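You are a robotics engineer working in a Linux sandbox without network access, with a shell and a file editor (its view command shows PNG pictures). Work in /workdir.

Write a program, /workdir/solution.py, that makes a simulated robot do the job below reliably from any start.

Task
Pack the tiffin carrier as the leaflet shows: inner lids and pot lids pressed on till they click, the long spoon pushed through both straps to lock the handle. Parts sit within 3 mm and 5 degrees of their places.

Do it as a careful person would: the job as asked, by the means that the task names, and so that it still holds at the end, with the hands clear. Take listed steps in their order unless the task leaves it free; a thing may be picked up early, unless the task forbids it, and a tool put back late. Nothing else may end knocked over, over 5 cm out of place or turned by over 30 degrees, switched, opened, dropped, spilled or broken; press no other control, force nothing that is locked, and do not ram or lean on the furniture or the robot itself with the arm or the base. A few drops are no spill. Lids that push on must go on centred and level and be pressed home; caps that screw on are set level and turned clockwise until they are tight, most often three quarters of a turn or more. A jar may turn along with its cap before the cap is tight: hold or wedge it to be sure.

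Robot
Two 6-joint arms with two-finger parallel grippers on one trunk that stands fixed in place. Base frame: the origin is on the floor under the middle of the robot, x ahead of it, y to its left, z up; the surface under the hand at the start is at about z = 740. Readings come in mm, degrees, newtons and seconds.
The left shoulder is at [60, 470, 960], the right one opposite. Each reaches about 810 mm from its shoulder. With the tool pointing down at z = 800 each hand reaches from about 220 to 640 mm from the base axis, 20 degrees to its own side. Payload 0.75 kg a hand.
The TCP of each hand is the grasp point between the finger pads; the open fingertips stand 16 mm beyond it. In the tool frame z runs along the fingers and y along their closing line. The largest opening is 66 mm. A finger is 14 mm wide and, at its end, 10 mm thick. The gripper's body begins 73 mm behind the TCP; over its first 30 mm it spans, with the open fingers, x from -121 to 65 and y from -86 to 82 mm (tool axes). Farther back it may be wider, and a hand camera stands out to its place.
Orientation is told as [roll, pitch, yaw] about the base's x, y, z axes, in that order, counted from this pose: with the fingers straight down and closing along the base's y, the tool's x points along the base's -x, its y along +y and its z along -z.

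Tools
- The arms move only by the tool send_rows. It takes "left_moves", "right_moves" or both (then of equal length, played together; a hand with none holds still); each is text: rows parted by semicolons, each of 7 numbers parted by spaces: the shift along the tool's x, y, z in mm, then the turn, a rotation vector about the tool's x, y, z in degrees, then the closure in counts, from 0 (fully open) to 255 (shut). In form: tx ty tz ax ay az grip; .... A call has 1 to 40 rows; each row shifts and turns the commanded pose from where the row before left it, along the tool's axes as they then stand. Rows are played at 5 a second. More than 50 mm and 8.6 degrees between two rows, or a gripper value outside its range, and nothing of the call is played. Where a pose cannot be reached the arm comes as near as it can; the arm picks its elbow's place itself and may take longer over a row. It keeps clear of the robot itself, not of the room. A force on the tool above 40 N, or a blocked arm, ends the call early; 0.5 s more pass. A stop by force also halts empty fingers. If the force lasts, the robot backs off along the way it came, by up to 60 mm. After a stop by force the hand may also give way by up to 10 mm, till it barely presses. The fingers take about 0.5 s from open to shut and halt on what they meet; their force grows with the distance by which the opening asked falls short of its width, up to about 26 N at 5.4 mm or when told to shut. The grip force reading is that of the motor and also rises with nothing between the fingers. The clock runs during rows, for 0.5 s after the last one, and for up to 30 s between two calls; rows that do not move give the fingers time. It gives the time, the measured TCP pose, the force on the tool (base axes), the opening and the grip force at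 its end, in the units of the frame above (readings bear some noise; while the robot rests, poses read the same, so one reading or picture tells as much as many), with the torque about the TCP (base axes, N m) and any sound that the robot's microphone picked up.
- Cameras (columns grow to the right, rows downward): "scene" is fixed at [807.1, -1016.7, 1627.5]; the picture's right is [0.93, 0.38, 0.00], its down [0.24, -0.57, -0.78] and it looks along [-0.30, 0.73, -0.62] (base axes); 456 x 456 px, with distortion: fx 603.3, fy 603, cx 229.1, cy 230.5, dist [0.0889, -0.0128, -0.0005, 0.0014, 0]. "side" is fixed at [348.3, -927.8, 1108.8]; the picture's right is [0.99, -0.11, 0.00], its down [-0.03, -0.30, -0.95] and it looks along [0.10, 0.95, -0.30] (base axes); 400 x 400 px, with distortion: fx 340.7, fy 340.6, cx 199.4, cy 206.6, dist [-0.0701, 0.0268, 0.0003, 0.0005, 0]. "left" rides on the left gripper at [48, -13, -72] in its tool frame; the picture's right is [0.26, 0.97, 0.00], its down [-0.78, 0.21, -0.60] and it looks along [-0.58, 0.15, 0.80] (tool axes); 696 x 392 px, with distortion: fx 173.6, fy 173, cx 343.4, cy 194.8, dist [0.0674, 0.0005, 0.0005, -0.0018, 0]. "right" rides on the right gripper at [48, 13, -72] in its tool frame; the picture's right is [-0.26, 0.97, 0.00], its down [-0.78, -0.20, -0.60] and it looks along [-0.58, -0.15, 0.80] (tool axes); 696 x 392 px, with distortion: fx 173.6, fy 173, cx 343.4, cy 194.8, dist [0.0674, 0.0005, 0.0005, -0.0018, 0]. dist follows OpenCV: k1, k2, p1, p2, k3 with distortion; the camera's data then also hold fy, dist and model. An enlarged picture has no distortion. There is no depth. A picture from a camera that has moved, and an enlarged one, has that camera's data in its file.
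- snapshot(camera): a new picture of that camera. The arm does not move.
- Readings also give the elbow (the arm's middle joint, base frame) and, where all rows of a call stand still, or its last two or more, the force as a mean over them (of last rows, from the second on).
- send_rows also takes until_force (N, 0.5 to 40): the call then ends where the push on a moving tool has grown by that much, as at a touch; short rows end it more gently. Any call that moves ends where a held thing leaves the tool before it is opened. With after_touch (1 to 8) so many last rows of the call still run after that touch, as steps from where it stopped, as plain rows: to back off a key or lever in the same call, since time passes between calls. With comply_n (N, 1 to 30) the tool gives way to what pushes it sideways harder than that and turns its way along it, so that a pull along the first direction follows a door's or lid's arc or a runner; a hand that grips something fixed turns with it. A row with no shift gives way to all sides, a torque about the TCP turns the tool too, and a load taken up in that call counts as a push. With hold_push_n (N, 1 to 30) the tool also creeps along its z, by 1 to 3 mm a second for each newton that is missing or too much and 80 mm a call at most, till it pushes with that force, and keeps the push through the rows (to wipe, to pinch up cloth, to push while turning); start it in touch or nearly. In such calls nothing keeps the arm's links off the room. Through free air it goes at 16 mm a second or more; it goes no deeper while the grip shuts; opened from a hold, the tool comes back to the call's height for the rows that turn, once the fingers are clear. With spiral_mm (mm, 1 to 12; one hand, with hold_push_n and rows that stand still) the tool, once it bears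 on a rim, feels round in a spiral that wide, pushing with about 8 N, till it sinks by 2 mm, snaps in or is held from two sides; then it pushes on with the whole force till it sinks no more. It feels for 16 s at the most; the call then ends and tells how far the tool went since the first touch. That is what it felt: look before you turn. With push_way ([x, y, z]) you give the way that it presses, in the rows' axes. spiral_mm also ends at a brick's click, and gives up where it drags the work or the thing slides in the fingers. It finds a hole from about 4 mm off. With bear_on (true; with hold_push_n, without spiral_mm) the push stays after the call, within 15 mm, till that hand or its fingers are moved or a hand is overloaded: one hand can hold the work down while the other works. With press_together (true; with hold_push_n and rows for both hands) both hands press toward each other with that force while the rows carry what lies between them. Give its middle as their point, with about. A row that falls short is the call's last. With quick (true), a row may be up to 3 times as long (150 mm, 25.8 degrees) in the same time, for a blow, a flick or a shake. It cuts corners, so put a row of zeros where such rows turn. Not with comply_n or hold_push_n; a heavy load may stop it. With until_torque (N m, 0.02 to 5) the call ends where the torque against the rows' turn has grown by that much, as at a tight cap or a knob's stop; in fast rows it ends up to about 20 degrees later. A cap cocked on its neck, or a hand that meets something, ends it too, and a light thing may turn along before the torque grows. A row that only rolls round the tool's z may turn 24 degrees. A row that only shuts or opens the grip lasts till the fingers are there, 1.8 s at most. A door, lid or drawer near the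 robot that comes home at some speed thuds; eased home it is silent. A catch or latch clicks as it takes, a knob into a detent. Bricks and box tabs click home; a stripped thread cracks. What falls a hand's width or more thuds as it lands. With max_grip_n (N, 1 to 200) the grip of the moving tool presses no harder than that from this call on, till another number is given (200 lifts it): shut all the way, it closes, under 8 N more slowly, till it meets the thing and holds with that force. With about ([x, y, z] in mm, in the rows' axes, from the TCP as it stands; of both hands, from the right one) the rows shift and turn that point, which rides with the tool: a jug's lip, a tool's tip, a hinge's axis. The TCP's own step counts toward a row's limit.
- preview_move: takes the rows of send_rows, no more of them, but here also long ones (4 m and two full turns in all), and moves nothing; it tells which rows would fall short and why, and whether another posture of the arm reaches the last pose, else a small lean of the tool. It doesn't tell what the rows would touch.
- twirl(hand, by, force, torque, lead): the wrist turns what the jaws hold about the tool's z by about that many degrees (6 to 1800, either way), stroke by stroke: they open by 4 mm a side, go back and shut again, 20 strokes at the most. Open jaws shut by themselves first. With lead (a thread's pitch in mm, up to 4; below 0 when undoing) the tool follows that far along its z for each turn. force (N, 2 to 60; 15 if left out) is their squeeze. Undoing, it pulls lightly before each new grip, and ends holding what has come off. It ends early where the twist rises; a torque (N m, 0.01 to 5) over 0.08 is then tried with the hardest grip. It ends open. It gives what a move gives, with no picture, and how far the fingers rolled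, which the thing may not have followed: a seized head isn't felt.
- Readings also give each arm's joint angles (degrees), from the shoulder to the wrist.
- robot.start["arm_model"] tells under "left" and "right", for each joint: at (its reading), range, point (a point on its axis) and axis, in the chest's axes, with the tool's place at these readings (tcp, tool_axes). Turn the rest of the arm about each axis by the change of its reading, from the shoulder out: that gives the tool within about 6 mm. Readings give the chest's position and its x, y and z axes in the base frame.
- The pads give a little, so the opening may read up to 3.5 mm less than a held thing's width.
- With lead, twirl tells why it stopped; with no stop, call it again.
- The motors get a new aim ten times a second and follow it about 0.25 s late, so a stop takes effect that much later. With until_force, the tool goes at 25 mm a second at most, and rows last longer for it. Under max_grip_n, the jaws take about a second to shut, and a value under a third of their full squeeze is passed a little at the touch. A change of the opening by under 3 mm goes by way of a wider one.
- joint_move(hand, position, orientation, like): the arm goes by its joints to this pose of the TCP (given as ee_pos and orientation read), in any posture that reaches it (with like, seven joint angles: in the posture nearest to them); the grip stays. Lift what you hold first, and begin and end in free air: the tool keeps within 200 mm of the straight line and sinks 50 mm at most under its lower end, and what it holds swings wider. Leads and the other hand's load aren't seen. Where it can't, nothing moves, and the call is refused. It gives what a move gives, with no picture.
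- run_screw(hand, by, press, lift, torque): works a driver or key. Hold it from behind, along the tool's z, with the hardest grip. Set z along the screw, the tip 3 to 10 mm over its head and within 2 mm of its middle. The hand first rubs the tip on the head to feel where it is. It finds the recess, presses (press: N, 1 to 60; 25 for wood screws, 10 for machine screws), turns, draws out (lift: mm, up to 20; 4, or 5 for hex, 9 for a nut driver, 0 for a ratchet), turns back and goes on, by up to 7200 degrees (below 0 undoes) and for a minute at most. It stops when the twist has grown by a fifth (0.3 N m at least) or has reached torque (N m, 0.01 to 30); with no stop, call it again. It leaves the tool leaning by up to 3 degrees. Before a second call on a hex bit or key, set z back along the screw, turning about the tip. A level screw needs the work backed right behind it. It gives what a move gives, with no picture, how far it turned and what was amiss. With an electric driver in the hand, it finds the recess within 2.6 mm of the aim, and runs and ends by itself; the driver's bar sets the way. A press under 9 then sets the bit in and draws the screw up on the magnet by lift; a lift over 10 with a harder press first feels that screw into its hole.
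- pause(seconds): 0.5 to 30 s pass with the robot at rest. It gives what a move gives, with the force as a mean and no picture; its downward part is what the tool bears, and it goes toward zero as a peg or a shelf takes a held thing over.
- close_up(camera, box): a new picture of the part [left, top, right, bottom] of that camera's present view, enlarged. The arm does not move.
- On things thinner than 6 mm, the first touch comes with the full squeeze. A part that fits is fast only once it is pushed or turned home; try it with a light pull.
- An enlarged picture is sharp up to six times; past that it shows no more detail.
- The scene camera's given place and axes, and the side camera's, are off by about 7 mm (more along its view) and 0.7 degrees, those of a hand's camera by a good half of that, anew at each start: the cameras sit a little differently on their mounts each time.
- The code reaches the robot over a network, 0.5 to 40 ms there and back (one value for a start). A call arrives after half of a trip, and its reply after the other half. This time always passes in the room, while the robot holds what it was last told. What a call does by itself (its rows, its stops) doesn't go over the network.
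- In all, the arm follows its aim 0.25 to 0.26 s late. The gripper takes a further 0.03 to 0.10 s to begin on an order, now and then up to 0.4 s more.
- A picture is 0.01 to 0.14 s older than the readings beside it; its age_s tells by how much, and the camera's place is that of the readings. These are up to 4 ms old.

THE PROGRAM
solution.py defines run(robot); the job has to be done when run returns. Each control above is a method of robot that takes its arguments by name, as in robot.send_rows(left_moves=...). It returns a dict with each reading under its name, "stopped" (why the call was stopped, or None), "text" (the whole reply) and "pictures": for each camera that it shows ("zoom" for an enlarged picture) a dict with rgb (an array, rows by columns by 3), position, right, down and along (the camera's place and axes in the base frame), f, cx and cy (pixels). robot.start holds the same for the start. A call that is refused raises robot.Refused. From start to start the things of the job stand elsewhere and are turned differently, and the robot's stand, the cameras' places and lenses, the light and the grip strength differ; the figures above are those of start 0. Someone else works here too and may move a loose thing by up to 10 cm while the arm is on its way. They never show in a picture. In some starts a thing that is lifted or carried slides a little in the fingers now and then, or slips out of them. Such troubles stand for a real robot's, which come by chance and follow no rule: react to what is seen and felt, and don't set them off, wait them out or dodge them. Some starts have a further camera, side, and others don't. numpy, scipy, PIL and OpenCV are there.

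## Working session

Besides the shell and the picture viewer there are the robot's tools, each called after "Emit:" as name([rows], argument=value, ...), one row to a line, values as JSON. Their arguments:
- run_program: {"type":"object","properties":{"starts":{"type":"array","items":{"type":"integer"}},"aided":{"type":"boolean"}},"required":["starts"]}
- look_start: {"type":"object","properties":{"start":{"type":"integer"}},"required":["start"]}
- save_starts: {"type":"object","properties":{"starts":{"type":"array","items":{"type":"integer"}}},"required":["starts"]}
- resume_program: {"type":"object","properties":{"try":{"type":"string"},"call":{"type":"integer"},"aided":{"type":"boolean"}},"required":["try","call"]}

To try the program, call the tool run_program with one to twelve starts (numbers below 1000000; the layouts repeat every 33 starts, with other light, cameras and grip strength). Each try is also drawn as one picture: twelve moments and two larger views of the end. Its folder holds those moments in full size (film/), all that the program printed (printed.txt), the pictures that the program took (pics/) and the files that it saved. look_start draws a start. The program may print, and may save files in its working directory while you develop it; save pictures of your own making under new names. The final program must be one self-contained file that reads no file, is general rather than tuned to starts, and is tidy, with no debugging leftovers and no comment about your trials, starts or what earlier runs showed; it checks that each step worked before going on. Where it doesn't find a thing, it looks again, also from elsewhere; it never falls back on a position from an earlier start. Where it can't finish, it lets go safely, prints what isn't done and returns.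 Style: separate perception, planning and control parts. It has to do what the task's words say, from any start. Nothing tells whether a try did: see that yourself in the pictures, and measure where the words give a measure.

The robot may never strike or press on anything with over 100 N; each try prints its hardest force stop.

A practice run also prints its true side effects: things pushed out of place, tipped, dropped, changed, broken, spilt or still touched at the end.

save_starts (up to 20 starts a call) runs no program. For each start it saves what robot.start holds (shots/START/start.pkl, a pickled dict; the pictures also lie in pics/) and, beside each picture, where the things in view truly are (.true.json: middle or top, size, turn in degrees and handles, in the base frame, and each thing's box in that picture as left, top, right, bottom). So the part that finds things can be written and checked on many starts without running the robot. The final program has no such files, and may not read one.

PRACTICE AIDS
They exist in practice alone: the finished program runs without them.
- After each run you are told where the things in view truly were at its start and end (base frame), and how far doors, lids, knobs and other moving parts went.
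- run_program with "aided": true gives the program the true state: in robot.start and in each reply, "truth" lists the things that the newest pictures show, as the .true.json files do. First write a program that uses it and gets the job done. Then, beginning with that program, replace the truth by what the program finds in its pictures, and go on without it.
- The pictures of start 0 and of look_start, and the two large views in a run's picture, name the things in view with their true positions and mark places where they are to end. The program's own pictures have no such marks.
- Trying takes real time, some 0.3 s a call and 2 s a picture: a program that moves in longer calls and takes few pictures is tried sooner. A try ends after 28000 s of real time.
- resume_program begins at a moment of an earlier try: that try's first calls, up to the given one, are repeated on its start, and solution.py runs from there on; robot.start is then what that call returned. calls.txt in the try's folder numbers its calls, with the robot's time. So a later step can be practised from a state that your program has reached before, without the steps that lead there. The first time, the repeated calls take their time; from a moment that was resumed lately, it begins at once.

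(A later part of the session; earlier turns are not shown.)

```bash
cd /workdir; ls; cat /tmp/a.txt; wc -l src/*; ps aux | grep python | head
```

```text
dev
log.txt
pics
runs
shots
solution.py
src
start0
  208 src/a_geometry.py
  297 src/b_things.py
  276 src/c_perception.py
  362 src/d_finding.py
  384 src/e_planning.py
  145 src/f_control.py
  471 src/g_job.py
 2143 total
agent     1144  0.0  0.0   4320  2664 ?        S    16:46   0:00 grep python
```

```bash
cd /workdir; cat src/a_geometry.py src/b_things.py
```

```text
"""Pack the tiffin carrier in the order that its leaflet shows.

The file has five parts: geometry, the models of the things, perception (poses from the hand
cameras), planning (grasps and clear paths), and control (the arms and the job itself).
Lengths are in mm and angles in radians unless a name says degrees; poses are 4 x 4 matrices.
"""
import itertools
from dataclasses import dataclass, field, replace
from functools import lru_cache

import cv2
import numpy as np
from numpy import degrees as deg, radians as rad
from numpy.linalg import norm
from scipy import fft
from scipy.spatial import ConvexHull, cKDTree
from scipy.spatial.transform import Rotation


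# ======================================================================================
# Geometry and arm kinematics
# ======================================================================================

def pose(rotation=np.eye(3), place=(0, 0, 0)):
    T = np.eye(4)
    T[:3, :3], T[:3, 3] = rotation, place
    return T


def shift(x=0.0, y=0.0, z=0.0):
    return pose(place=(x, y, z))


def turn(axis, angle):
    """Turn(s) about the axis 'x', 'y' or 'z'; the angle may be an array."""
    i, j = {"x": (1, 2), "y": (2, 0), "z": (0, 1)}[axis]
    T = np.tile(np.eye(4), np.shape(angle) + (1, 1))
    T[..., i, i] = T[..., j, j] = np.cos(angle)
    T[..., j, i] = np.sin(angle)
    T[..., i, j] = -np.sin(angle)
    return T


def twist(step):
    """The pose of a shift step[:3] with a rotation vector step[3:]."""
    return pose(cv2.Rodrigues(np.array(step[3:], float))[0], step[:3])


def untwist(T):
    return np.r_[T[:3, 3], Rotation.from_matrix(T[:3, :3]).as_rotvec()]


def inv(T):
    return pose(T[:3, :3].T, -T[:3, :3].T @ T[:3, 3])


def apply(T, points):
    return np.asarray(points) @ T[:3, :3].T + T[:3, 3]


def unit(v):
    return v / (norm(v, axis=-1, keepdims=True) + 1e-12)


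def wrap(angle):
    return (angle + np.pi) % (2 * np.pi) - np.pi


def yaw_of(T):
    return np.arctan2(T[1, 0], T[0, 0])


def lean_of(T):
    """The angle between a pose's z and the vertical."""
    return np.arccos(np.clip(T[2, 2], -1, 1))


def upright(T):
    return shift(*T[:3, 3]) @ turn("z", yaw_of(T))


def at(T, place):
    """The pose T with its origin put at another place."""
    return pose(T[:3, :3], place)


def levelled(T, like):
    """The pose T turned the shortest way till its z runs along that of another pose."""
    axis = np.cross(T[:3, 2], like[:3, 2])
    return at(twist(np.r_[0, 0, 0, unit(axis) * np.arctan2(norm(axis), T[:3, 2] @ like[:3, 2])]) @ T, T[:3, 3])


def settled(T, seat):
    """The pose T come to rest in a seat's plane."""
    return at(levelled(T, seat), apply(seat, apply(inv(seat), T[:3, 3]) * [1, 1, 0]))


UP = np.array([0.0, 0.0, 1.0])
DOWN = np.diag([-1.0, 1.0, -1.0, 1.0])
SHOULDER = {"left": np.array([60.0, 470.0, 960.0]), "right": np.array([60.0, -470.0, 960.0])}
UPPER_ARM, UPPER_ARM_BEND, FOREARM, HAND = np.hypot(300, 60), np.arctan2(60, 300), 300.0, 200.0
FINGERTIP = 16.0


def tool(heading, tilt, lean=0.0):
    """A tool pointing down, tilted ahead about its closing line and leaned sideways."""
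    return turn("z", heading) @ turn("x", lean) @ turn("y", -tilt) @ DOWN


def elbow_of(side, q):
    q = np.asarray(q)
    upper = turn("z", q[..., 0]) @ turn("y", q[..., 1] + UPPER_ARM_BEND)
    return SHOULDER[side] + UPPER_ARM * upper[..., :3, 2]


def forward(side, q):
    """Tool pose(s) of joint angles."""
    q = np.asarray(q)
    forearm = turn("z", q[..., 0]) @ turn("y", q[..., 1] + q[..., 2])
    T = forearm @ turn("z", q[..., 3]) @ turn("y", q[..., 4]) @ turn("z", q[..., 5])
    T[..., :3, 3] = elbow_of(side, q) + FOREARM * forearm[..., :3, 2] + HAND * T[..., :3, 2]
    return T


def wrist_of(T):
    return T[..., :3, 3] - HAND * T[..., :3, 2]


def inverse(side, T):
    """Joint angles (elbow up) of tool pose(s); the arm stretches towards what is too far."""
    w = wrist_of(T) - SHOULDER[side]
    d = norm(w, axis=-1)
    raised = np.arccos(np.clip((UPPER_ARM**2 + d**2 - FOREARM**2) / (2 * UPPER_ARM * d), -1, 1))
    bent = np.arccos(np.clip((d**2 - UPPER_ARM**2 - FOREARM**2) / (2 * UPPER_ARM * FOREARM), -1, 1))
    q0 = np.arctan2(w[..., 1], w[..., 0])
    q1 = np.arctan2(np.hypot(w[..., 0], w[..., 1]), w[..., 2]) - raised - UPPER_ARM_BEND
    q2 = bent + UPPER_ARM_BEND
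    M = np.swapaxes(turn("z", q0) @ turn("y", q1 + q2), -1, -2) @ T
    return np.stack([q0, q1, q2, np.arctan2(M[..., 1, 2], M[..., 0, 2]),
                     np.arccos(np.clip(M[..., 2, 2], -1, 1)),
                     np.arctan2(M[..., 2, 1], -M[..., 2, 0])], -1)


def jacobian(side, q, point):
    """How a point that rides with the tool moves with each joint."""
    local = inv(forward(side, q)) @ np.r_[point, 1]
    return ((forward(side, q + 1e-5 * np.eye(6)) @ local)[:, :3] - point).T / 1e-5


def blend(A, B, fractions):
    """Poses on the straight way from A to B."""
    f = np.asarray(fractions, float)[:, None]
    w = Rotation.from_matrix(B[:3, :3] @ A[:3, :3].T).as_rotvec()
    T = np.tile(np.eye(4), (len(f), 1, 1))
    T[:, :3, :3] = Rotation.from_rotvec(f * w).as_matrix() @ A[:3, :3]
    T[:, :3, 3] = A[:3, 3] + f * (B[:3, 3] - A[:3, 3])
    return T


def separation(A, B):
    """Distance and angle between two poses."""
    cosine = (np.trace(A[:3, :3].T @ B[:3, :3]) - 1) / 2
    return norm(A[:3, 3] - B[:3, 3]), np.arccos(np.clip(cosine, -1, 1))


def densify(poses, step, angle):
    """The poses with others between them, no more than step and angle apart."""
    out = [poses[0][None]]
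    for A, B in zip(poses[:-1], poses[1:]):
        d, a = separation(A, B)
        n = int(max(1, np.ceil(d / step), np.ceil(a / angle)))
        out.append(blend(A, B, np.arange(1, n + 1) / n))
    return np.concatenate(out)


def ring(radius, z, count):
    a = (np.arange(count) + 0.5) * 2 * np.pi / count
    return np.stack([radius * np.cos(a), radius * np.sin(a), np.full(count, float(z))], 1)


def box(xs, ys, zs):
    return np.array(list(itertools.product(xs, ys, zs)), float)


class Hull:
    """A convex body; a hollow one can be looked into from above."""

    def __init__(self, corners, hollow=False):
        hull = ConvexHull(np.asarray(corners, float))
        self.corners = hull.points[hull.vertices]
        self.planes = np.unique(hull.equations.round(4), axis=0).astype(np.float32)
        self.hollow = hollow

    def distance(self, points):
        """A lower bound of the points' distances; below zero inside."""
        return (points @ self.planes[:, :3].T + self.planes[:, 3]).max(-1)

    def hides(self, eye, points, swell=0.0, short=0.0):
        """Which points have the body, swollen by so many mm, between the eye and a place `short` of them."""
        rays = points - eye
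        at_eye = self.planes[:, :3] @ eye + self.planes[:, 3] - swell
        rate = (rays - short * unit(rays)) @ self.planes[:, :3].T + 1e-9
        entries = np.where(rate < 0, -at_eye / rate, 0)
        leave = np.where(rate > 0, -at_eye / rate, 1).min(1)
        crossed = np.maximum(entries.max(1), 0) < np.minimum(leave, 1)
        if self.hollow:
            crossed &= (self.planes[entries.argmax(1), 2] < 0.99) | (self.distance(points) > -2.2)
        return crossed


# ======================================================================================
# The things: sizes, bodies and grasps
# ======================================================================================
# A round thing has its origin under its middle. The frame's, the handle's and the spoon's x
# runs along the line through the two straps, towards the spoon's bowl.

BOARD_TOP, TABLE_TOP = 750.0, 740.0
BOARD_HALF = np.array([430.0, 175.0])
STRAP_AT, STRAP_HALF, STRAP_TOP, STRAP_HOLE = 61.5, 9.0, 250.0, 236.0
FRAME_FLOOR, TIER_PITCH, TIER_HEIGHT, TIER_FLOOR, TIER_LEDGE = 4.0, 49.0, 54.0, 4.0, 31.0
POT_AT, POT_HEIGHT, POT_PLUG = 26.7, 25.0, 3.0
LID_HEIGHT = 28.0
HANDLE_GRIP = 46.0
SPOON_TIP, SPOON_BOWL, SPOON_DEPTH, SPOON_HOME = -100.0, 78.0, 6.0, 22.0
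SPOON_ON_REST = shift(17, 0, 18)


def lathe(profile, spacing=7.0):
    """Points on the surface that a profile of (radius, z) sweeps about z."""
    points = []
    for a, b in zip(np.array(profile[:-1], float), np.array(profile[1:], float)):
        for f in np.linspace(0, 1, int(norm(b - a) / (1.6 * spacing)) + 2):
            r, z = a + f * (b - a)
            points.append(ring(r, z, int(2 * np.pi * r / spacing) + 4))
    return np.unique(np.concatenate(points).round(2), axis=0)


def span(a, b, spacing=6.0):
    return np.linspace(a, b, int(abs(b - a) / spacing) + 2)


def rings(*levels, count=20):
    """Points on circles of (radius, z)."""
    return np.concatenate([ring(r, z, count) for r, z in levels])


def rod(*levels):
    """Points on circles of (radius, x) about the x axis."""
    return rings(*levels, count=16)[:, [2, 0, 1]]


# An edge is a row of 10: a point, the normals of the two faces that meet there, and how it looks
# (a bead is a rolled rim, which shows as a bright line).
ANY, BEAD, DARK, GREEN, BLUE = range(5)


def outline(corners, look=ANY, spacing=3.5):
    """The edges of a convex body; those that make its silhouette are chosen when it is seen."""
    hull, rows = ConvexHull(corners), []
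    normals = hull.equations[:, :3]
    for face, k in itertools.product(range(len(normals)), range(3)):
        other = hull.neighbors[face, k]
        if other > face and normals[face] @ normals[other] < 0.9999:
            a, b = hull.points[np.delete(hull.simplices[face], k)]
            count = max(1, round(norm(b - a) / spacing))
            rows += [np.r_[a + (i + 0.5) / count * (b - a), normals[face], normals[other], look] for i in range(count)]
    return np.array(rows)


def crease(points, outwards, look=ANY):
    """A level edge that shows from every side, given its points and the way across it at each."""
    return np.c_[points, 0.01 * unit(outwards) + UP, 0.01 * unit(outwards) - UP, np.full(len(points), look)]


def rim(radius, z, count, look=ANY):
    return crease(ring(radius, z, count), ring(1, 0, count), look)


@dataclass(eq=False)
class Grasp:
    """The tool's pose in the thing's axes, and the openings before, in and after the hold."""
    pose: np.ndarray
    open_to: float
    width: float
    free_at: float
    cost: float = 0.0


def fingertips_at(place, tilt, heading=0.0, lean=0.0):
    """The tool pose whose fingertips' lowest corner is level with the place."""
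    return shift(*place) @ shift(z=6 * abs(np.sin(tilt))) @ tool(heading, tilt, lean) @ shift(z=-FINGERTIP)


TILTS = rad([-30, -15, 0, 8, 15, 22, 30, 40, 50, 58])


def tilt_cost(tilt):
    """Far tilted, the hand's camera sees a round thing edge on."""
    return 2.5 * tilt**2 - 3.0 * min(tilt, 0) + 60 * max(tilt - rad(32), 0)**2


def rim_grasps(radius, top, depth, open_to, free_at):
    """Pinches of a wall, reaching so deep below its top."""
    return [Grasp(fingertips_at((radius, way * 0.4 * depth * np.tan(tilt), top - depth), tilt, way * np.pi / 2),
                  open_to, 3.0, free_at, 2 * tilt_cost(tilt)) for tilt in TILTS[:-2] for way in (1, -1)]


def middle_grasps(z, width, open_to, free_at, reach=5.0):
    """Grasps across a round thing's axis, which crosses the pads `reach` behind their tips."""
    return [Grasp(shift(x=reach * np.sin(tilt)) @ fingertips_at((0, 0, z), tilt), open_to, width, free_at,
                  tilt_cost(tilt)) for tilt in TILTS]


def bar_grasps(place, width, open_to, free_at, leans, cost=0.0):
    return [Grasp(shift(*place) @ tool(np.pi, tilt, lean) @ shift(z=-6), open_to, width, free_at,
                  cost + tilt_cost(tilt) + 6 * lean**2)
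            for tilt in TILTS[2:-2] for lean in rad(leans)]


@dataclass(eq=False)
class Shape:
    """`turns` is the number of turns about z under which it looks the same; if all (0), so many `samples` are tried."""
    cloud: np.ndarray
    hulls: list
    edges: np.ndarray
    height: float
    radius: float
    grasps: list = field(default_factory=list)
    turns: int = 0
    samples: int = 36

    def symmetries(self):
        count = self.turns or self.samples
        return turn("z", np.arange(count) * 2 * np.pi / count)

    def leeway(self, sideways, height, lean, yaw):
        """How far off its pose may be, in mm and degrees; what lies on its round shaft may roll."""
        return np.array([sideways, sideways, height, max(lean, 8 * (self.turns == 1)), lean, yaw * (self.turns > 0)])


def tier_shape():
    edges = np.r_[rim(57.3, 53, 96, BEAD), outline(rings((54, 0), (58, 5), (58.4, 53), (57.6, 54.1), count=72), spacing=5)]
    return Shape(lathe([(54, 0), (58, 5), (58, 54)]), [Hull(rings((54, 0), (58.5, 5), (58.5, 54)), hollow=True)],
                 edges, TIER_HEIGHT, 58.5, rim_grasps(57.0, TIER_HEIGHT, 14, 22, 14))


def pot_shape():
    edges = np.r_[rim(23.35, 24.1, 64, BEAD), outline(rings((21.7, 2), (24.3, 24), (23.6, 25.1), count=48))]
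    return Shape(lathe([(22.2, 0), (24.5, 25)], 5), [Hull(rings((22.2, 0), (24.5, 25)), hollow=True)],
                 edges, POT_HEIGHT, 24.5, rim_grasps(23.0, POT_HEIGHT, 11, 16, 9), samples=72)


def lid_shape(radius, low, high, dome_top, knob, top, look):
    """A lid whose rim spans the heights from low to high, with a knob on its dome."""
    cloud = lathe([(radius, 0), (radius, high), (knob, dome_top), (knob, top), (0, top)])
    hulls = [Hull(rings((radius, low), (radius, high), (knob, dome_top))), Hull(rings((knob, dome_top), (knob, top)))]
    edges = outline(rings((radius, low), (radius, high), count=64), look, 6)
    return Shape(cloud, hulls, edges, top, radius, middle_grasps(dome_top + 2.5, 2 * knob, 2 * knob + 20, 2 * knob + 10))


def carrier_lid_shape():
    lid = lid_shape(58, 4, 7, 13.5, 14, LID_HEIGHT, ANY)
    knob = outline(rings((14, 13.5), (14, 26), (12.4, 27.6), count=32), DARK, 2.5)
    return replace(lid, edges=np.r_[lid.edges, rim(58, 7, 64), knob[knob[:, 2] > 14]], samples=90)


def frame_shape():
    sides = [x + np.array([-1.5, 1.5]) for x in (-STRAP_AT, STRAP_AT)]
    straps = [np.r_[box(xs, [-9, 9], [0, STRAP_TOP - 5.5]), box(xs, [-5, 5], [STRAP_TOP])] for xs in sides]
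    cloud = np.concatenate([box(xs, [-9, 0, 9], span(7, STRAP_TOP)) for xs in sides] + [lathe([(61, 3), (58, 7)])])
    bore = rod((4.65, 0))
    holes = [np.c_[bore + [x, 0, STRAP_HOLE], np.tile([face, 0, 0], (len(bore), 1)), -unit(bore), np.full(len(bore), ANY)]
             for xs in sides for x, face in zip(xs, (-1, 1))]
    foot = outline(rings((60.4, 1.8), (60.6, 4), count=64), spacing=6)
    edges = np.concatenate([outline(strap, spacing=6) for strap in straps] + holes + [foot])
    return Shape(cloud, [Hull(strap) for strap in straps], edges, STRAP_TOP, 63, turns=2)


def handle_shape():
    plate, grip = box([-71, 71], [-16, 16], [0, 3]), rod((8, -33), (8, 33)) + [0, 0, HANDLE_GRIP]
    cloud = np.concatenate([box(span(-71, 71), [-16, 0, 16], [3]), box([-46, 46], [-13, 13], span(3, 36)),
                            box(span(-38, 38), [-7, 7], [40, 53])])
    slots = [crease(box([x + side * 2.7], span(-9, 9, 2), [3]), np.array([[side, 0, 0]] * 11))
             for x in (-STRAP_AT, STRAP_AT) for side in (-1, 1)]
    return Shape(cloud, [Hull(plate), Hull(grip)], np.concatenate([outline(plate), outline(grip, DARK, 2.5), *slots]), 54, 73,
                 bar_grasps((17, 0, HANDLE_GRIP), 16, 40, 28, [-30, -15, 0, 15, 30]), turns=2)


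def spoon_shape():
    shaft = rod((1, SPOON_TIP), (3, SPOON_TIP + 7), (3, 56))
    bowl = np.r_[ring(1, 0, 32) * [22, 15, 0] + [SPOON_BOWL, 0, 0], [[SPOON_BOWL, 0, -SPOON_DEPTH]]]
    cloud = np.concatenate([box(span(SPOON_TIP, 56), [-3, 3], [3]), bowl])
    deep, shallow = (bar_grasps((SPOON_BOWL, 0, z), 30, 50, 42, [0], cost=z) for z in (0, 7))
    return Shape(cloud, [Hull(shaft), Hull(bowl)], np.r_[outline(shaft), outline(bowl)], 0, 100, deep + shallow, turns=1)


def rest_shape():
    base = box([-66, 66], [-17, 17], [0, 4])
    cloud = np.concatenate([box(span(-66, 66), [-17, 0, 17], [4]), box([-64, -56, 56, 64], span(-15, 15), [20])])
    return Shape(cloud, [Hull(base)], outline(base), 20, 68, turns=2)


def board_shape():
    slab = box(*(np.outer(BOARD_HALF, [-1, 1])), [TABLE_TOP - BOARD_TOP, 0])
    return Shape(slab, [], outline(slab, BLUE, 12), 0, 0, turns=2)


SHAPES = {
    "frame": frame_shape(), "tier": tier_shape(), "pot": pot_shape(), "handle": handle_shape(),
    "inner lid": lid_shape(53.5, 0, 2, 2, 8, 17, ANY), "pot lid": lid_shape(24.5, POT_PLUG, 6, 6, 7, 20, GREEN),
    "carrier lid": carrier_lid_shape(), "spoon": spoon_shape(), "rest": rest_shape(), "board": board_shape(),
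}


@dataclass(eq=False)
class Thing:
    name: str
    kind: str
    pose: np.ndarray
    packed: bool = False
    closed: bool = False

    @property
    def shape(self):
        return SHAPES[self.kind]

    @property
    def place(self):
        return self.pose[:3, 3]

    def cloud(self):
        return apply(self.pose, self.shape.cloud)


def called(things, name):
    return next((thing for thing in things if thing.name == name), None)


@dataclass
class Step:
    """One step of the leaflet: a thing, its seat in the frame's axes, and the tier or frame that it goes `into`.

    A lid that clicks names the thing that it `closes`.
    """
    name: str
    kind: str
    seat: np.ndarray
    into: str
    closes: str = None


def leaflet():
    rice, dal, rasam, empty, lid = FRAME_FLOOR + TIER_PITCH * np.arange(5)
    pots = empty + TIER_FLOOR
    pot_lids = pots + POT_HEIGHT - POT_PLUG
    return [
        Step("rice tier", "tier", shift(z=rice), "frame"),
        Step("dal tier", "tier", shift(z=dal), "rice tier"),
        Step("dal tier's inner lid", "inner lid", shift(z=dal + TIER_LEDGE), "dal tier", "dal tier"),
        Step("rasam tier", "tier", shift(z=rasam), "dal tier"),
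        Step("rasam tier's inner lid", "inner lid", shift(z=rasam + TIER_LEDGE), "rasam tier", "rasam tier"),
        Step("empty tier", "tier", shift(z=empty), "rasam tier"),
        Step("cashew pot", "pot", shift(POT_AT, 0, pots), "empty tier"),
        Step("spice pot", "pot", shift(-POT_AT, 0, pots), "empty tier"),
        Step("cashew pot's lid", "pot lid", shift(POT_AT, 0, pot_lids), "empty tier", "cashew pot"),
        Step("spice pot's lid", "pot lid", shift(-POT_AT, 0, pot_lids), "empty tier", "spice pot"),
        Step("carrier lid", "carrier lid", shift(z=lid), "empty tier"),
        Step("handle", "handle", shift(z=lid + LID_HEIGHT), "frame"),
        Step("spoon", "spoon", shift(SPOON_HOME, 0, STRAP_HOLE), "frame"),
    ]


@lru_cache(maxsize=None)
def finger_hulls(opening):
    """The two fingers, in the tool's axes."""
    levels = [(FINGERTIP, 6, 0, 3), (0, 11, 0, 10), (-30, 22, 3, 21), (-50, 30, 5, 27), (-73, 26, 5, 28)]
    corners = np.concatenate([box([-w, w], [opening / 2 + a, opening / 2 + b], [z]) for z, w, a, b in levels])
    return [Hull(corners), Hull(corners * [1, -1, 1])]


@lru_cache(maxsize=None)
def jaws_hull(opening):
    """The two fingers with the gap between them."""
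    return Hull(np.concatenate([finger.corners for finger in finger_hulls(opening)]))


def finger_edges(opening):
    """The two straight edges of each fingertip that stand against the background in the hand's camera."""
    back, rows = span(2, 18, 2), []
    for x, y, dx, dy, out in ((5.05, 0.5, 0.157, 0.595, (1, 0.3, 0)), (-5.0, -0.2, -0.46, 0.138, (0, -1, 0))):
        across = unit(np.cross([dx, dy, -1], out))
        outward = unit(np.cross(across, [dx, dy, -1]))
        points = np.c_[x + dx * back, opening / 2 + y + dy * back, FINGERTIP - back]
        rows.append(np.c_[points, np.tile(np.r_[0.01 * outward + across, 0.01 * outward - across, DARK], (len(back), 1))])
    one = np.concatenate(rows)
    return np.r_[one, one * [1, -1, 1, 1, -1, 1, 1, -1, 1, 1]]


@lru_cache(maxsize=None)
def body_hulls(side):
    """The gripper's rail, motor and two cameras, in the tool's axes."""
    camera_y = 13 if side == "right" else -13
    return [Hull(box([-36, 30], [-79, 79], [-100, -73])), Hull(box([-40, 24], [-30, 30], [-200, -100])),
            Hull(box([-120, -38], [-27, 27], [-146, -97])),
            Hull(box([20, 66], [camera_y - 15, camera_y + 15], [-98, -70]))]
```

```bash
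cd /workdir; cat src/c_perception.py
```

```text
# ======================================================================================
# Perception: models' edges fitted to the hand cameras' pictures
# ======================================================================================

def camera_pose(picture):
    u, _, v = np.linalg.svd(np.transpose([picture["right"], picture["down"], picture["along"]]))
    return pose(u @ v, picture["position"])


class Unknown:
    """Some numbers to be fitted: their present values and how far off zero they may be."""

    def __init__(self, spread):
        self.spread = np.array(spread, float)
        self.error = np.zeros(len(spread))


class ArmModel(Unknown):
    """Where a hand and its camera truly are, given the motors' readings.

    The errors are those of the joints' zeros, of the arm's foot and of the camera's mount.
    The tool is reckoned between the fingertips, which lie a little beside the wrist's axis.
    """
    BESIDE = shift(3.3, 0.7)

    def __init__(self, side, told_mount):
        super().__init__(np.r_[rad([0.7, 0.7, 0.7, 3, 3, 3]), [5, 5, 5], [4, 4, 4], rad([0.5, 0.5, 0.5])])
        self.side, self.told_mount = side, told_mount

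    def tool(self, q):
        return shift(*self.error[6:9]) @ forward(self.side, q + self.error[:6]) @ self.BESIDE

    def joints(self, T):
        return inverse(self.side, shift(*-self.error[6:9]) @ T @ inv(self.BESIDE)) - self.error[:6]

    def mount(self):
        return shift(*self.error[9:12]) @ inv(self.BESIDE) @ self.told_mount @ twist(np.r_[0, 0, 0, self.error[12:]])


class View:
    """An undistorted picture from a hand's camera."""

    def __init__(self, picture, model, opening):
        self.model, self.opening = model, opening
        self.q = inverse(model.side, camera_pose(picture) @ inv(model.told_mount))
        self.f, self.middle = picture["f"], np.array([picture["cx"], picture["cy"]])
        lab = cv2.cvtColor(np.asarray(picture["rgb"], np.float32) / 255, cv2.COLOR_RGB2Lab)
        self.lab = cv2.GaussianBlur(lab, (0, 0), 0.6)
        self.size = np.array(lab.shape[1::-1])

    def tool(self):
        return self.model.tool(self.q)

    def camera(self):
        return self.tool() @ self.model.mount()

    def pixels(self, points):
        """Pixels of points given in the camera's axes."""
        return points[..., :2] / np.maximum(points[..., 2:], 1) * self.f + self.middle

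    def colours(self, pixels):
        return cv2.remap(self.lab, pixels.astype(np.float32), None, cv2.INTER_LINEAR, borderMode=cv2.BORDER_REPLICATE)

    def free(self):
        """A mask of the picture without the fingers."""
        mask = np.ones(self.lab.shape[:2], np.uint8)
        for hull in finger_hulls(round(self.opening)):
            corners = apply(inv(self.model.mount()), hull.corners)
            points = np.linspace(corners[:, None], corners[None], 8).reshape(-1, 3)
            cv2.fillConvexPoly(mask, cv2.convexHull(self.pixels(points[points[:, 2] > 5]).astype(np.int32)), 0)
        return mask

    def shows(self, points, others=(), own=()):
        """Which points (camera's axes) are in the picture, and not behind the fingers or a (shape, pose) body."""
        pixels = self.pixels(points)
        shown = (points[:, 2] > 15) & ((pixels > 3) & (pixels < self.size - 4)).all(1)
        blockers = [(shape.hulls, inv(T), 1.2, 6) for shape, T in others] + [(shape.hulls, inv(T), -0.8, 6) for shape, T in own]
        for hulls, from_camera, swell, short in [(finger_hulls(round(self.opening)), self.model.mount(), 1.0, 0), *blockers]:
            for hull in hulls:
                shown[shown] = ~hull.hides(from_camera[:3, 3], apply(from_camera, points[shown]), swell, short)
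        return shown


class Target(Unknown):
    """A rigid group of (shape, pose) parts. A held one has its pose in the tool's axes."""

    def __init__(self, parts, start, spread, held=False, pivot=(0, 0, 0)):
        super().__init__(np.r_[spread[:3], rad(spread[3:])])
        self.parts, self.start, self.held, self.pivot = parts, start, held, shift(*pivot)
        self.seen = self.agreement = 0.0

    def pose(self):
        return self.start @ self.pivot @ twist(self.error) @ inv(self.pivot)

    def in_camera(self, view):
        return inv(view.model.mount() if self.held else view.camera()) @ self.pose()

    def bodies(self, view):
        T = self.in_camera(view)
        return [(shape, T @ part) for shape, part in self.parts]

    def edges(self, view, others):
        """The edges that show past other bodies: points, tangents and outward ways in the camera's axes, and looks.

        Where an edge lies against another body it is left out.
        """
        own = self.bodies(view)
        parts = [silhouette(shape.edges, T) for shape, T in own]
        rows, owners = np.concatenate(parts), np.repeat(np.arange(len(own)), [len(part) for part in parts])
        shown = view.shows(rows[:, :3], others, own)
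        for k, (shape, T) in enumerate([*own, *others]):
            for hull in shape.hulls:
                shown[shown] = (owners[shown] == k) | (np.abs(hull.distance(apply(inv(T), rows[shown, :3]))) > 2.0)
        return rows[shown]

    @property
    def found(self):
        return self.seen >= 20 and self.agreement > 0.6

    @property
    def absent(self):
        return self.seen >= 40 and self.agreement < 0.45


class Fingers(Target):
    """The fingertips, whose place in the picture tells how the camera sits on the hand."""

    def __init__(self):
        super().__init__([], np.eye(4), np.zeros(6), held=True)

    def edges(self, view, others):
        return silhouette(finger_edges(view.opening), self.in_camera(view))


def silhouette(edges, T):
    """Of a shape's edges, those that part a face seen from a face turned away, as the camera has them."""
    eye = inv(T)[:3, 3] - edges[:, :3]
    edges = edges[(edges[:, 3:6] * eye).sum(1) * (edges[:, 6:9] * eye).sum(1) < 0]
    one, other = edges[:, 3:6] @ T[:3, :3].T, edges[:, 6:9] @ T[:3, :3].T
    return np.c_[apply(T, edges[:, :3]), unit(np.cross(one, other)), unit(one + other), edges[:, 9]]


FINEST_MM, FINEST_PIXELS = 0.3, 0.5
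OUTWARD_CHANGE = {DARK: [1, 0, 0], GREEN: [0, 1, 0], BLUE: [0, 0, 1]}


def edge_strengths(profiles, looks):
    """How much each place on the colour profiles looks like the edge that is sought there."""
    change = profiles[:, 8:-4] - profiles[:, 4:-8]
    strength = norm(change, axis=2)
    for look, way in OUTWARD_CHANGE.items():
        strength[looks == look] = change[looks == look] @ way
    light = cv2.blur(profiles[..., 0], (3, 1))
    sides = light[:, :-12], light[:, 12:]
    bright = light[:, 6:-6] - 0.7 * np.maximum(*sides) - 0.3 * np.minimum(*sides)
    strength[looks == BEAD] = 1.5 * bright[looks == BEAD]
    return strength


class Match:
    """Where a target's edges may truly lie in a view, and how the unknowns would move them.

    Distances count in steps across the edge, each the finest that the picture and the models allow.
    """

    def __init__(self, view, target, others, unknowns, reach=None):
        edges = target.edges(view, others)
        across = np.cross(edges[:, 3:6], unit(edges[:, :3]))
        edges = edges[norm(across, axis=1) > 0.12]
        points, pixels = edges[:, :3], view.pixels(edges[:, :3])
        along = unit(view.pixels(points + 0.1 * edges[:, 3:6]) - pixels)
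        normal = along[:, ::-1] * [-1, 1]
        normal *= np.sign((normal * (view.pixels(points + 0.1 * edges[:, 6:9]) - pixels)).sum(1, keepdims=True))
        gradient = np.c_[normal, -(normal * points[:, :2]).sum(1) / points[:, 2]] * view.f / points[:, 2:]
        step = np.maximum(FINEST_PIXELS, FINEST_MM * norm(gradient, axis=1))[:, None]
        self.rates = self.differentiate(view, target, unknowns, points, gradient / step)
        self.target, self.view, self.pixels, self.count = target, view, pixels, len(points)
        if reach is None:
            spread = np.concatenate([unknown.spread for unknown in unknowns])
            reach = min(2.5 * norm(self.rates * spread, axis=1).max(initial=0) + 4, 90)
        offsets = np.arange(-int(reach) - 7, int(reach) + 8)
        self.offsets, self.strengths = np.zeros((2, self.count, 6))
        if self.count:
            lines = pixels[:, None] + offsets[:, None] * (step * normal)[:, None]
            profiles = sum(view.colours(lines + k * (step * along)[:, None]) for k in (-2.5, 0, 2.5)) / 3
            self.pick_peaks(edge_strengths(profiles, edges[:, 9]), offsets[7:-7])

    @staticmethod
    def differentiate(view, target, unknowns, points, gradient):
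        back = inv(target.in_camera(view))
        columns = []
        for unknown in unknowns:
            for k, spread in enumerate(unknown.spread):
                if unknown is target or unknown is view.model:
                    unknown.error[k] += 1e-5
                    moved = apply(target.in_camera(view) @ back, points)
                    unknown.error[k] -= 1e-5
                    columns.append(((moved - points) * gradient).sum(1) / 1e-5)
                else:
                    columns.append(np.zeros(len(points)))
        return np.transpose(columns)

    def pick_peaks(self, strength, offsets):
        before, here, after = strength[:, :-2], strength[:, 1:-1], strength[:, 2:]
        peaks = np.where((here > before) & (here >= after), np.maximum(here - 1.5, 0), 0)
        exact = offsets + 0.5 * (after - before) / np.maximum(2 * here - before - after, 1e-3)
        best = np.argsort(-peaks, axis=1)[:, :6]
        peaks = np.take_along_axis(peaks, best, 1)
        self.offsets, self.strengths = np.take_along_axis(exact, best, 1) * (peaks > 0), peaks / (peaks + 5)


def stack(matches):
    return [np.concatenate([getattr(m, name) for m in matches]) for name in ("rates", "offsets", "strengths")]


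def scatter_search(rates, offsets, strengths, spread):
    """The change of the unknowns that lays most edges on peaks, by ever finer random trials."""
    random = np.random.default_rng(0)
    keep = random.permutation(len(rates))[:160]
    rates, offsets, strengths = (a[keep].astype(np.float32) for a in (rates * spread, offsets, strengths))
    stiffness = rates.T.astype(float) @ rates / len(rates)
    trials = 1.2 * random.normal(size=(1500, len(spread)))
    for width in np.geomspace(max(np.sqrt(np.trace(stiffness)) / 4, 1.5), 1.2, 4):
        misses = (trials.astype(np.float32) @ rates.T)[..., None] - offsets
        score = (strengths / (1 + (misses / width)**2)).max(2).mean(1) - 0.004 * (trials**2).sum(1)
        best = trials[np.argsort(-score)[:25]]
        jitter = np.linalg.cholesky(np.linalg.inv(8 * stiffness / width**2 + 3 * np.eye(len(spread))))
        trials = np.r_[best, np.repeat(best, 16, axis=0) + random.normal(size=(400, len(spread))) @ jitter.T]
    return best[0] * spread


def pull_to_peaks(rates, offsets, strengths, spread, error, widths):
    """The change of the unknowns that draws the edges onto the peaks near them, and its covariance."""
    rates, change = rates * spread, np.zeros(len(spread))
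    for width in widths:
        misses = offsets - (rates @ change)[:, None]
        pulls = strengths**2 * np.exp(-0.5 * (misses / width)**2)
        pulls /= (pulls.sum(1, keepdims=True) + 0.08) * max(width, 3.0)**2
        stiffness = rates.T @ (rates * pulls.sum(1)[:, None]) + np.eye(len(spread))
        change += np.linalg.solve(stiffness, rates.T @ (pulls * misses).sum(1) - change - error / (spread + 1e-9))
    return change * spread, np.linalg.inv(stiffness) * np.outer(spread, spread)


def fit(views, targets, others=(), unknowns=None, widths=(3, 2, 1.5), search=True):
    """Fits the targets (or other unknowns) to the views; `others` are targets that only hide things.

    Each target is told how many edge points were `seen` and what share of them found `agreement`.
    """
    unknowns = unknowns or targets

    def match(chosen, free, reach):
        matches = []
        for view in views:
            bodies = [(owner, body) for owner in [*targets, *others] for body in owner.bodies(view)]
            matches += [Match(view, target, [body for owner, body in bodies if owner is not target], free, reach)
                        for target in chosen]
        return matches

    for target in targets if search else ():
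        rates, offsets, strengths = stack(match([target], [target], None))
        if len(rates) > 8:
            target.error += scatter_search(rates, offsets, strengths, target.spread)
    for width in widths:
        matches = match(targets, unknowns, 2.5 * width + 3)
        spread, error = (np.concatenate([getattr(u, name) for u in unknowns]) for name in ("spread", "error"))
        change, covariance = pull_to_peaks(*stack(matches), spread, error, [width] * 6)
        ends = np.cumsum([len(unknown.spread) for unknown in unknowns])[:-1]
        for unknown, part, doubt in zip(unknowns, np.split(change, ends), np.split(np.sqrt(np.diag(covariance)), ends)):
            unknown.error, unknown.doubt = unknown.error + part, doubt
    for target in targets:
        rates, offsets, strengths = stack([m for m in matches if m.target is target])
        near = np.abs(offsets - (rates @ change)[:, None]) < 2.0
        target.seen, target.agreement = len(rates), (near & (strengths > 0.25)).any(1).sum() / max(len(rates), 1)
    return matches
```

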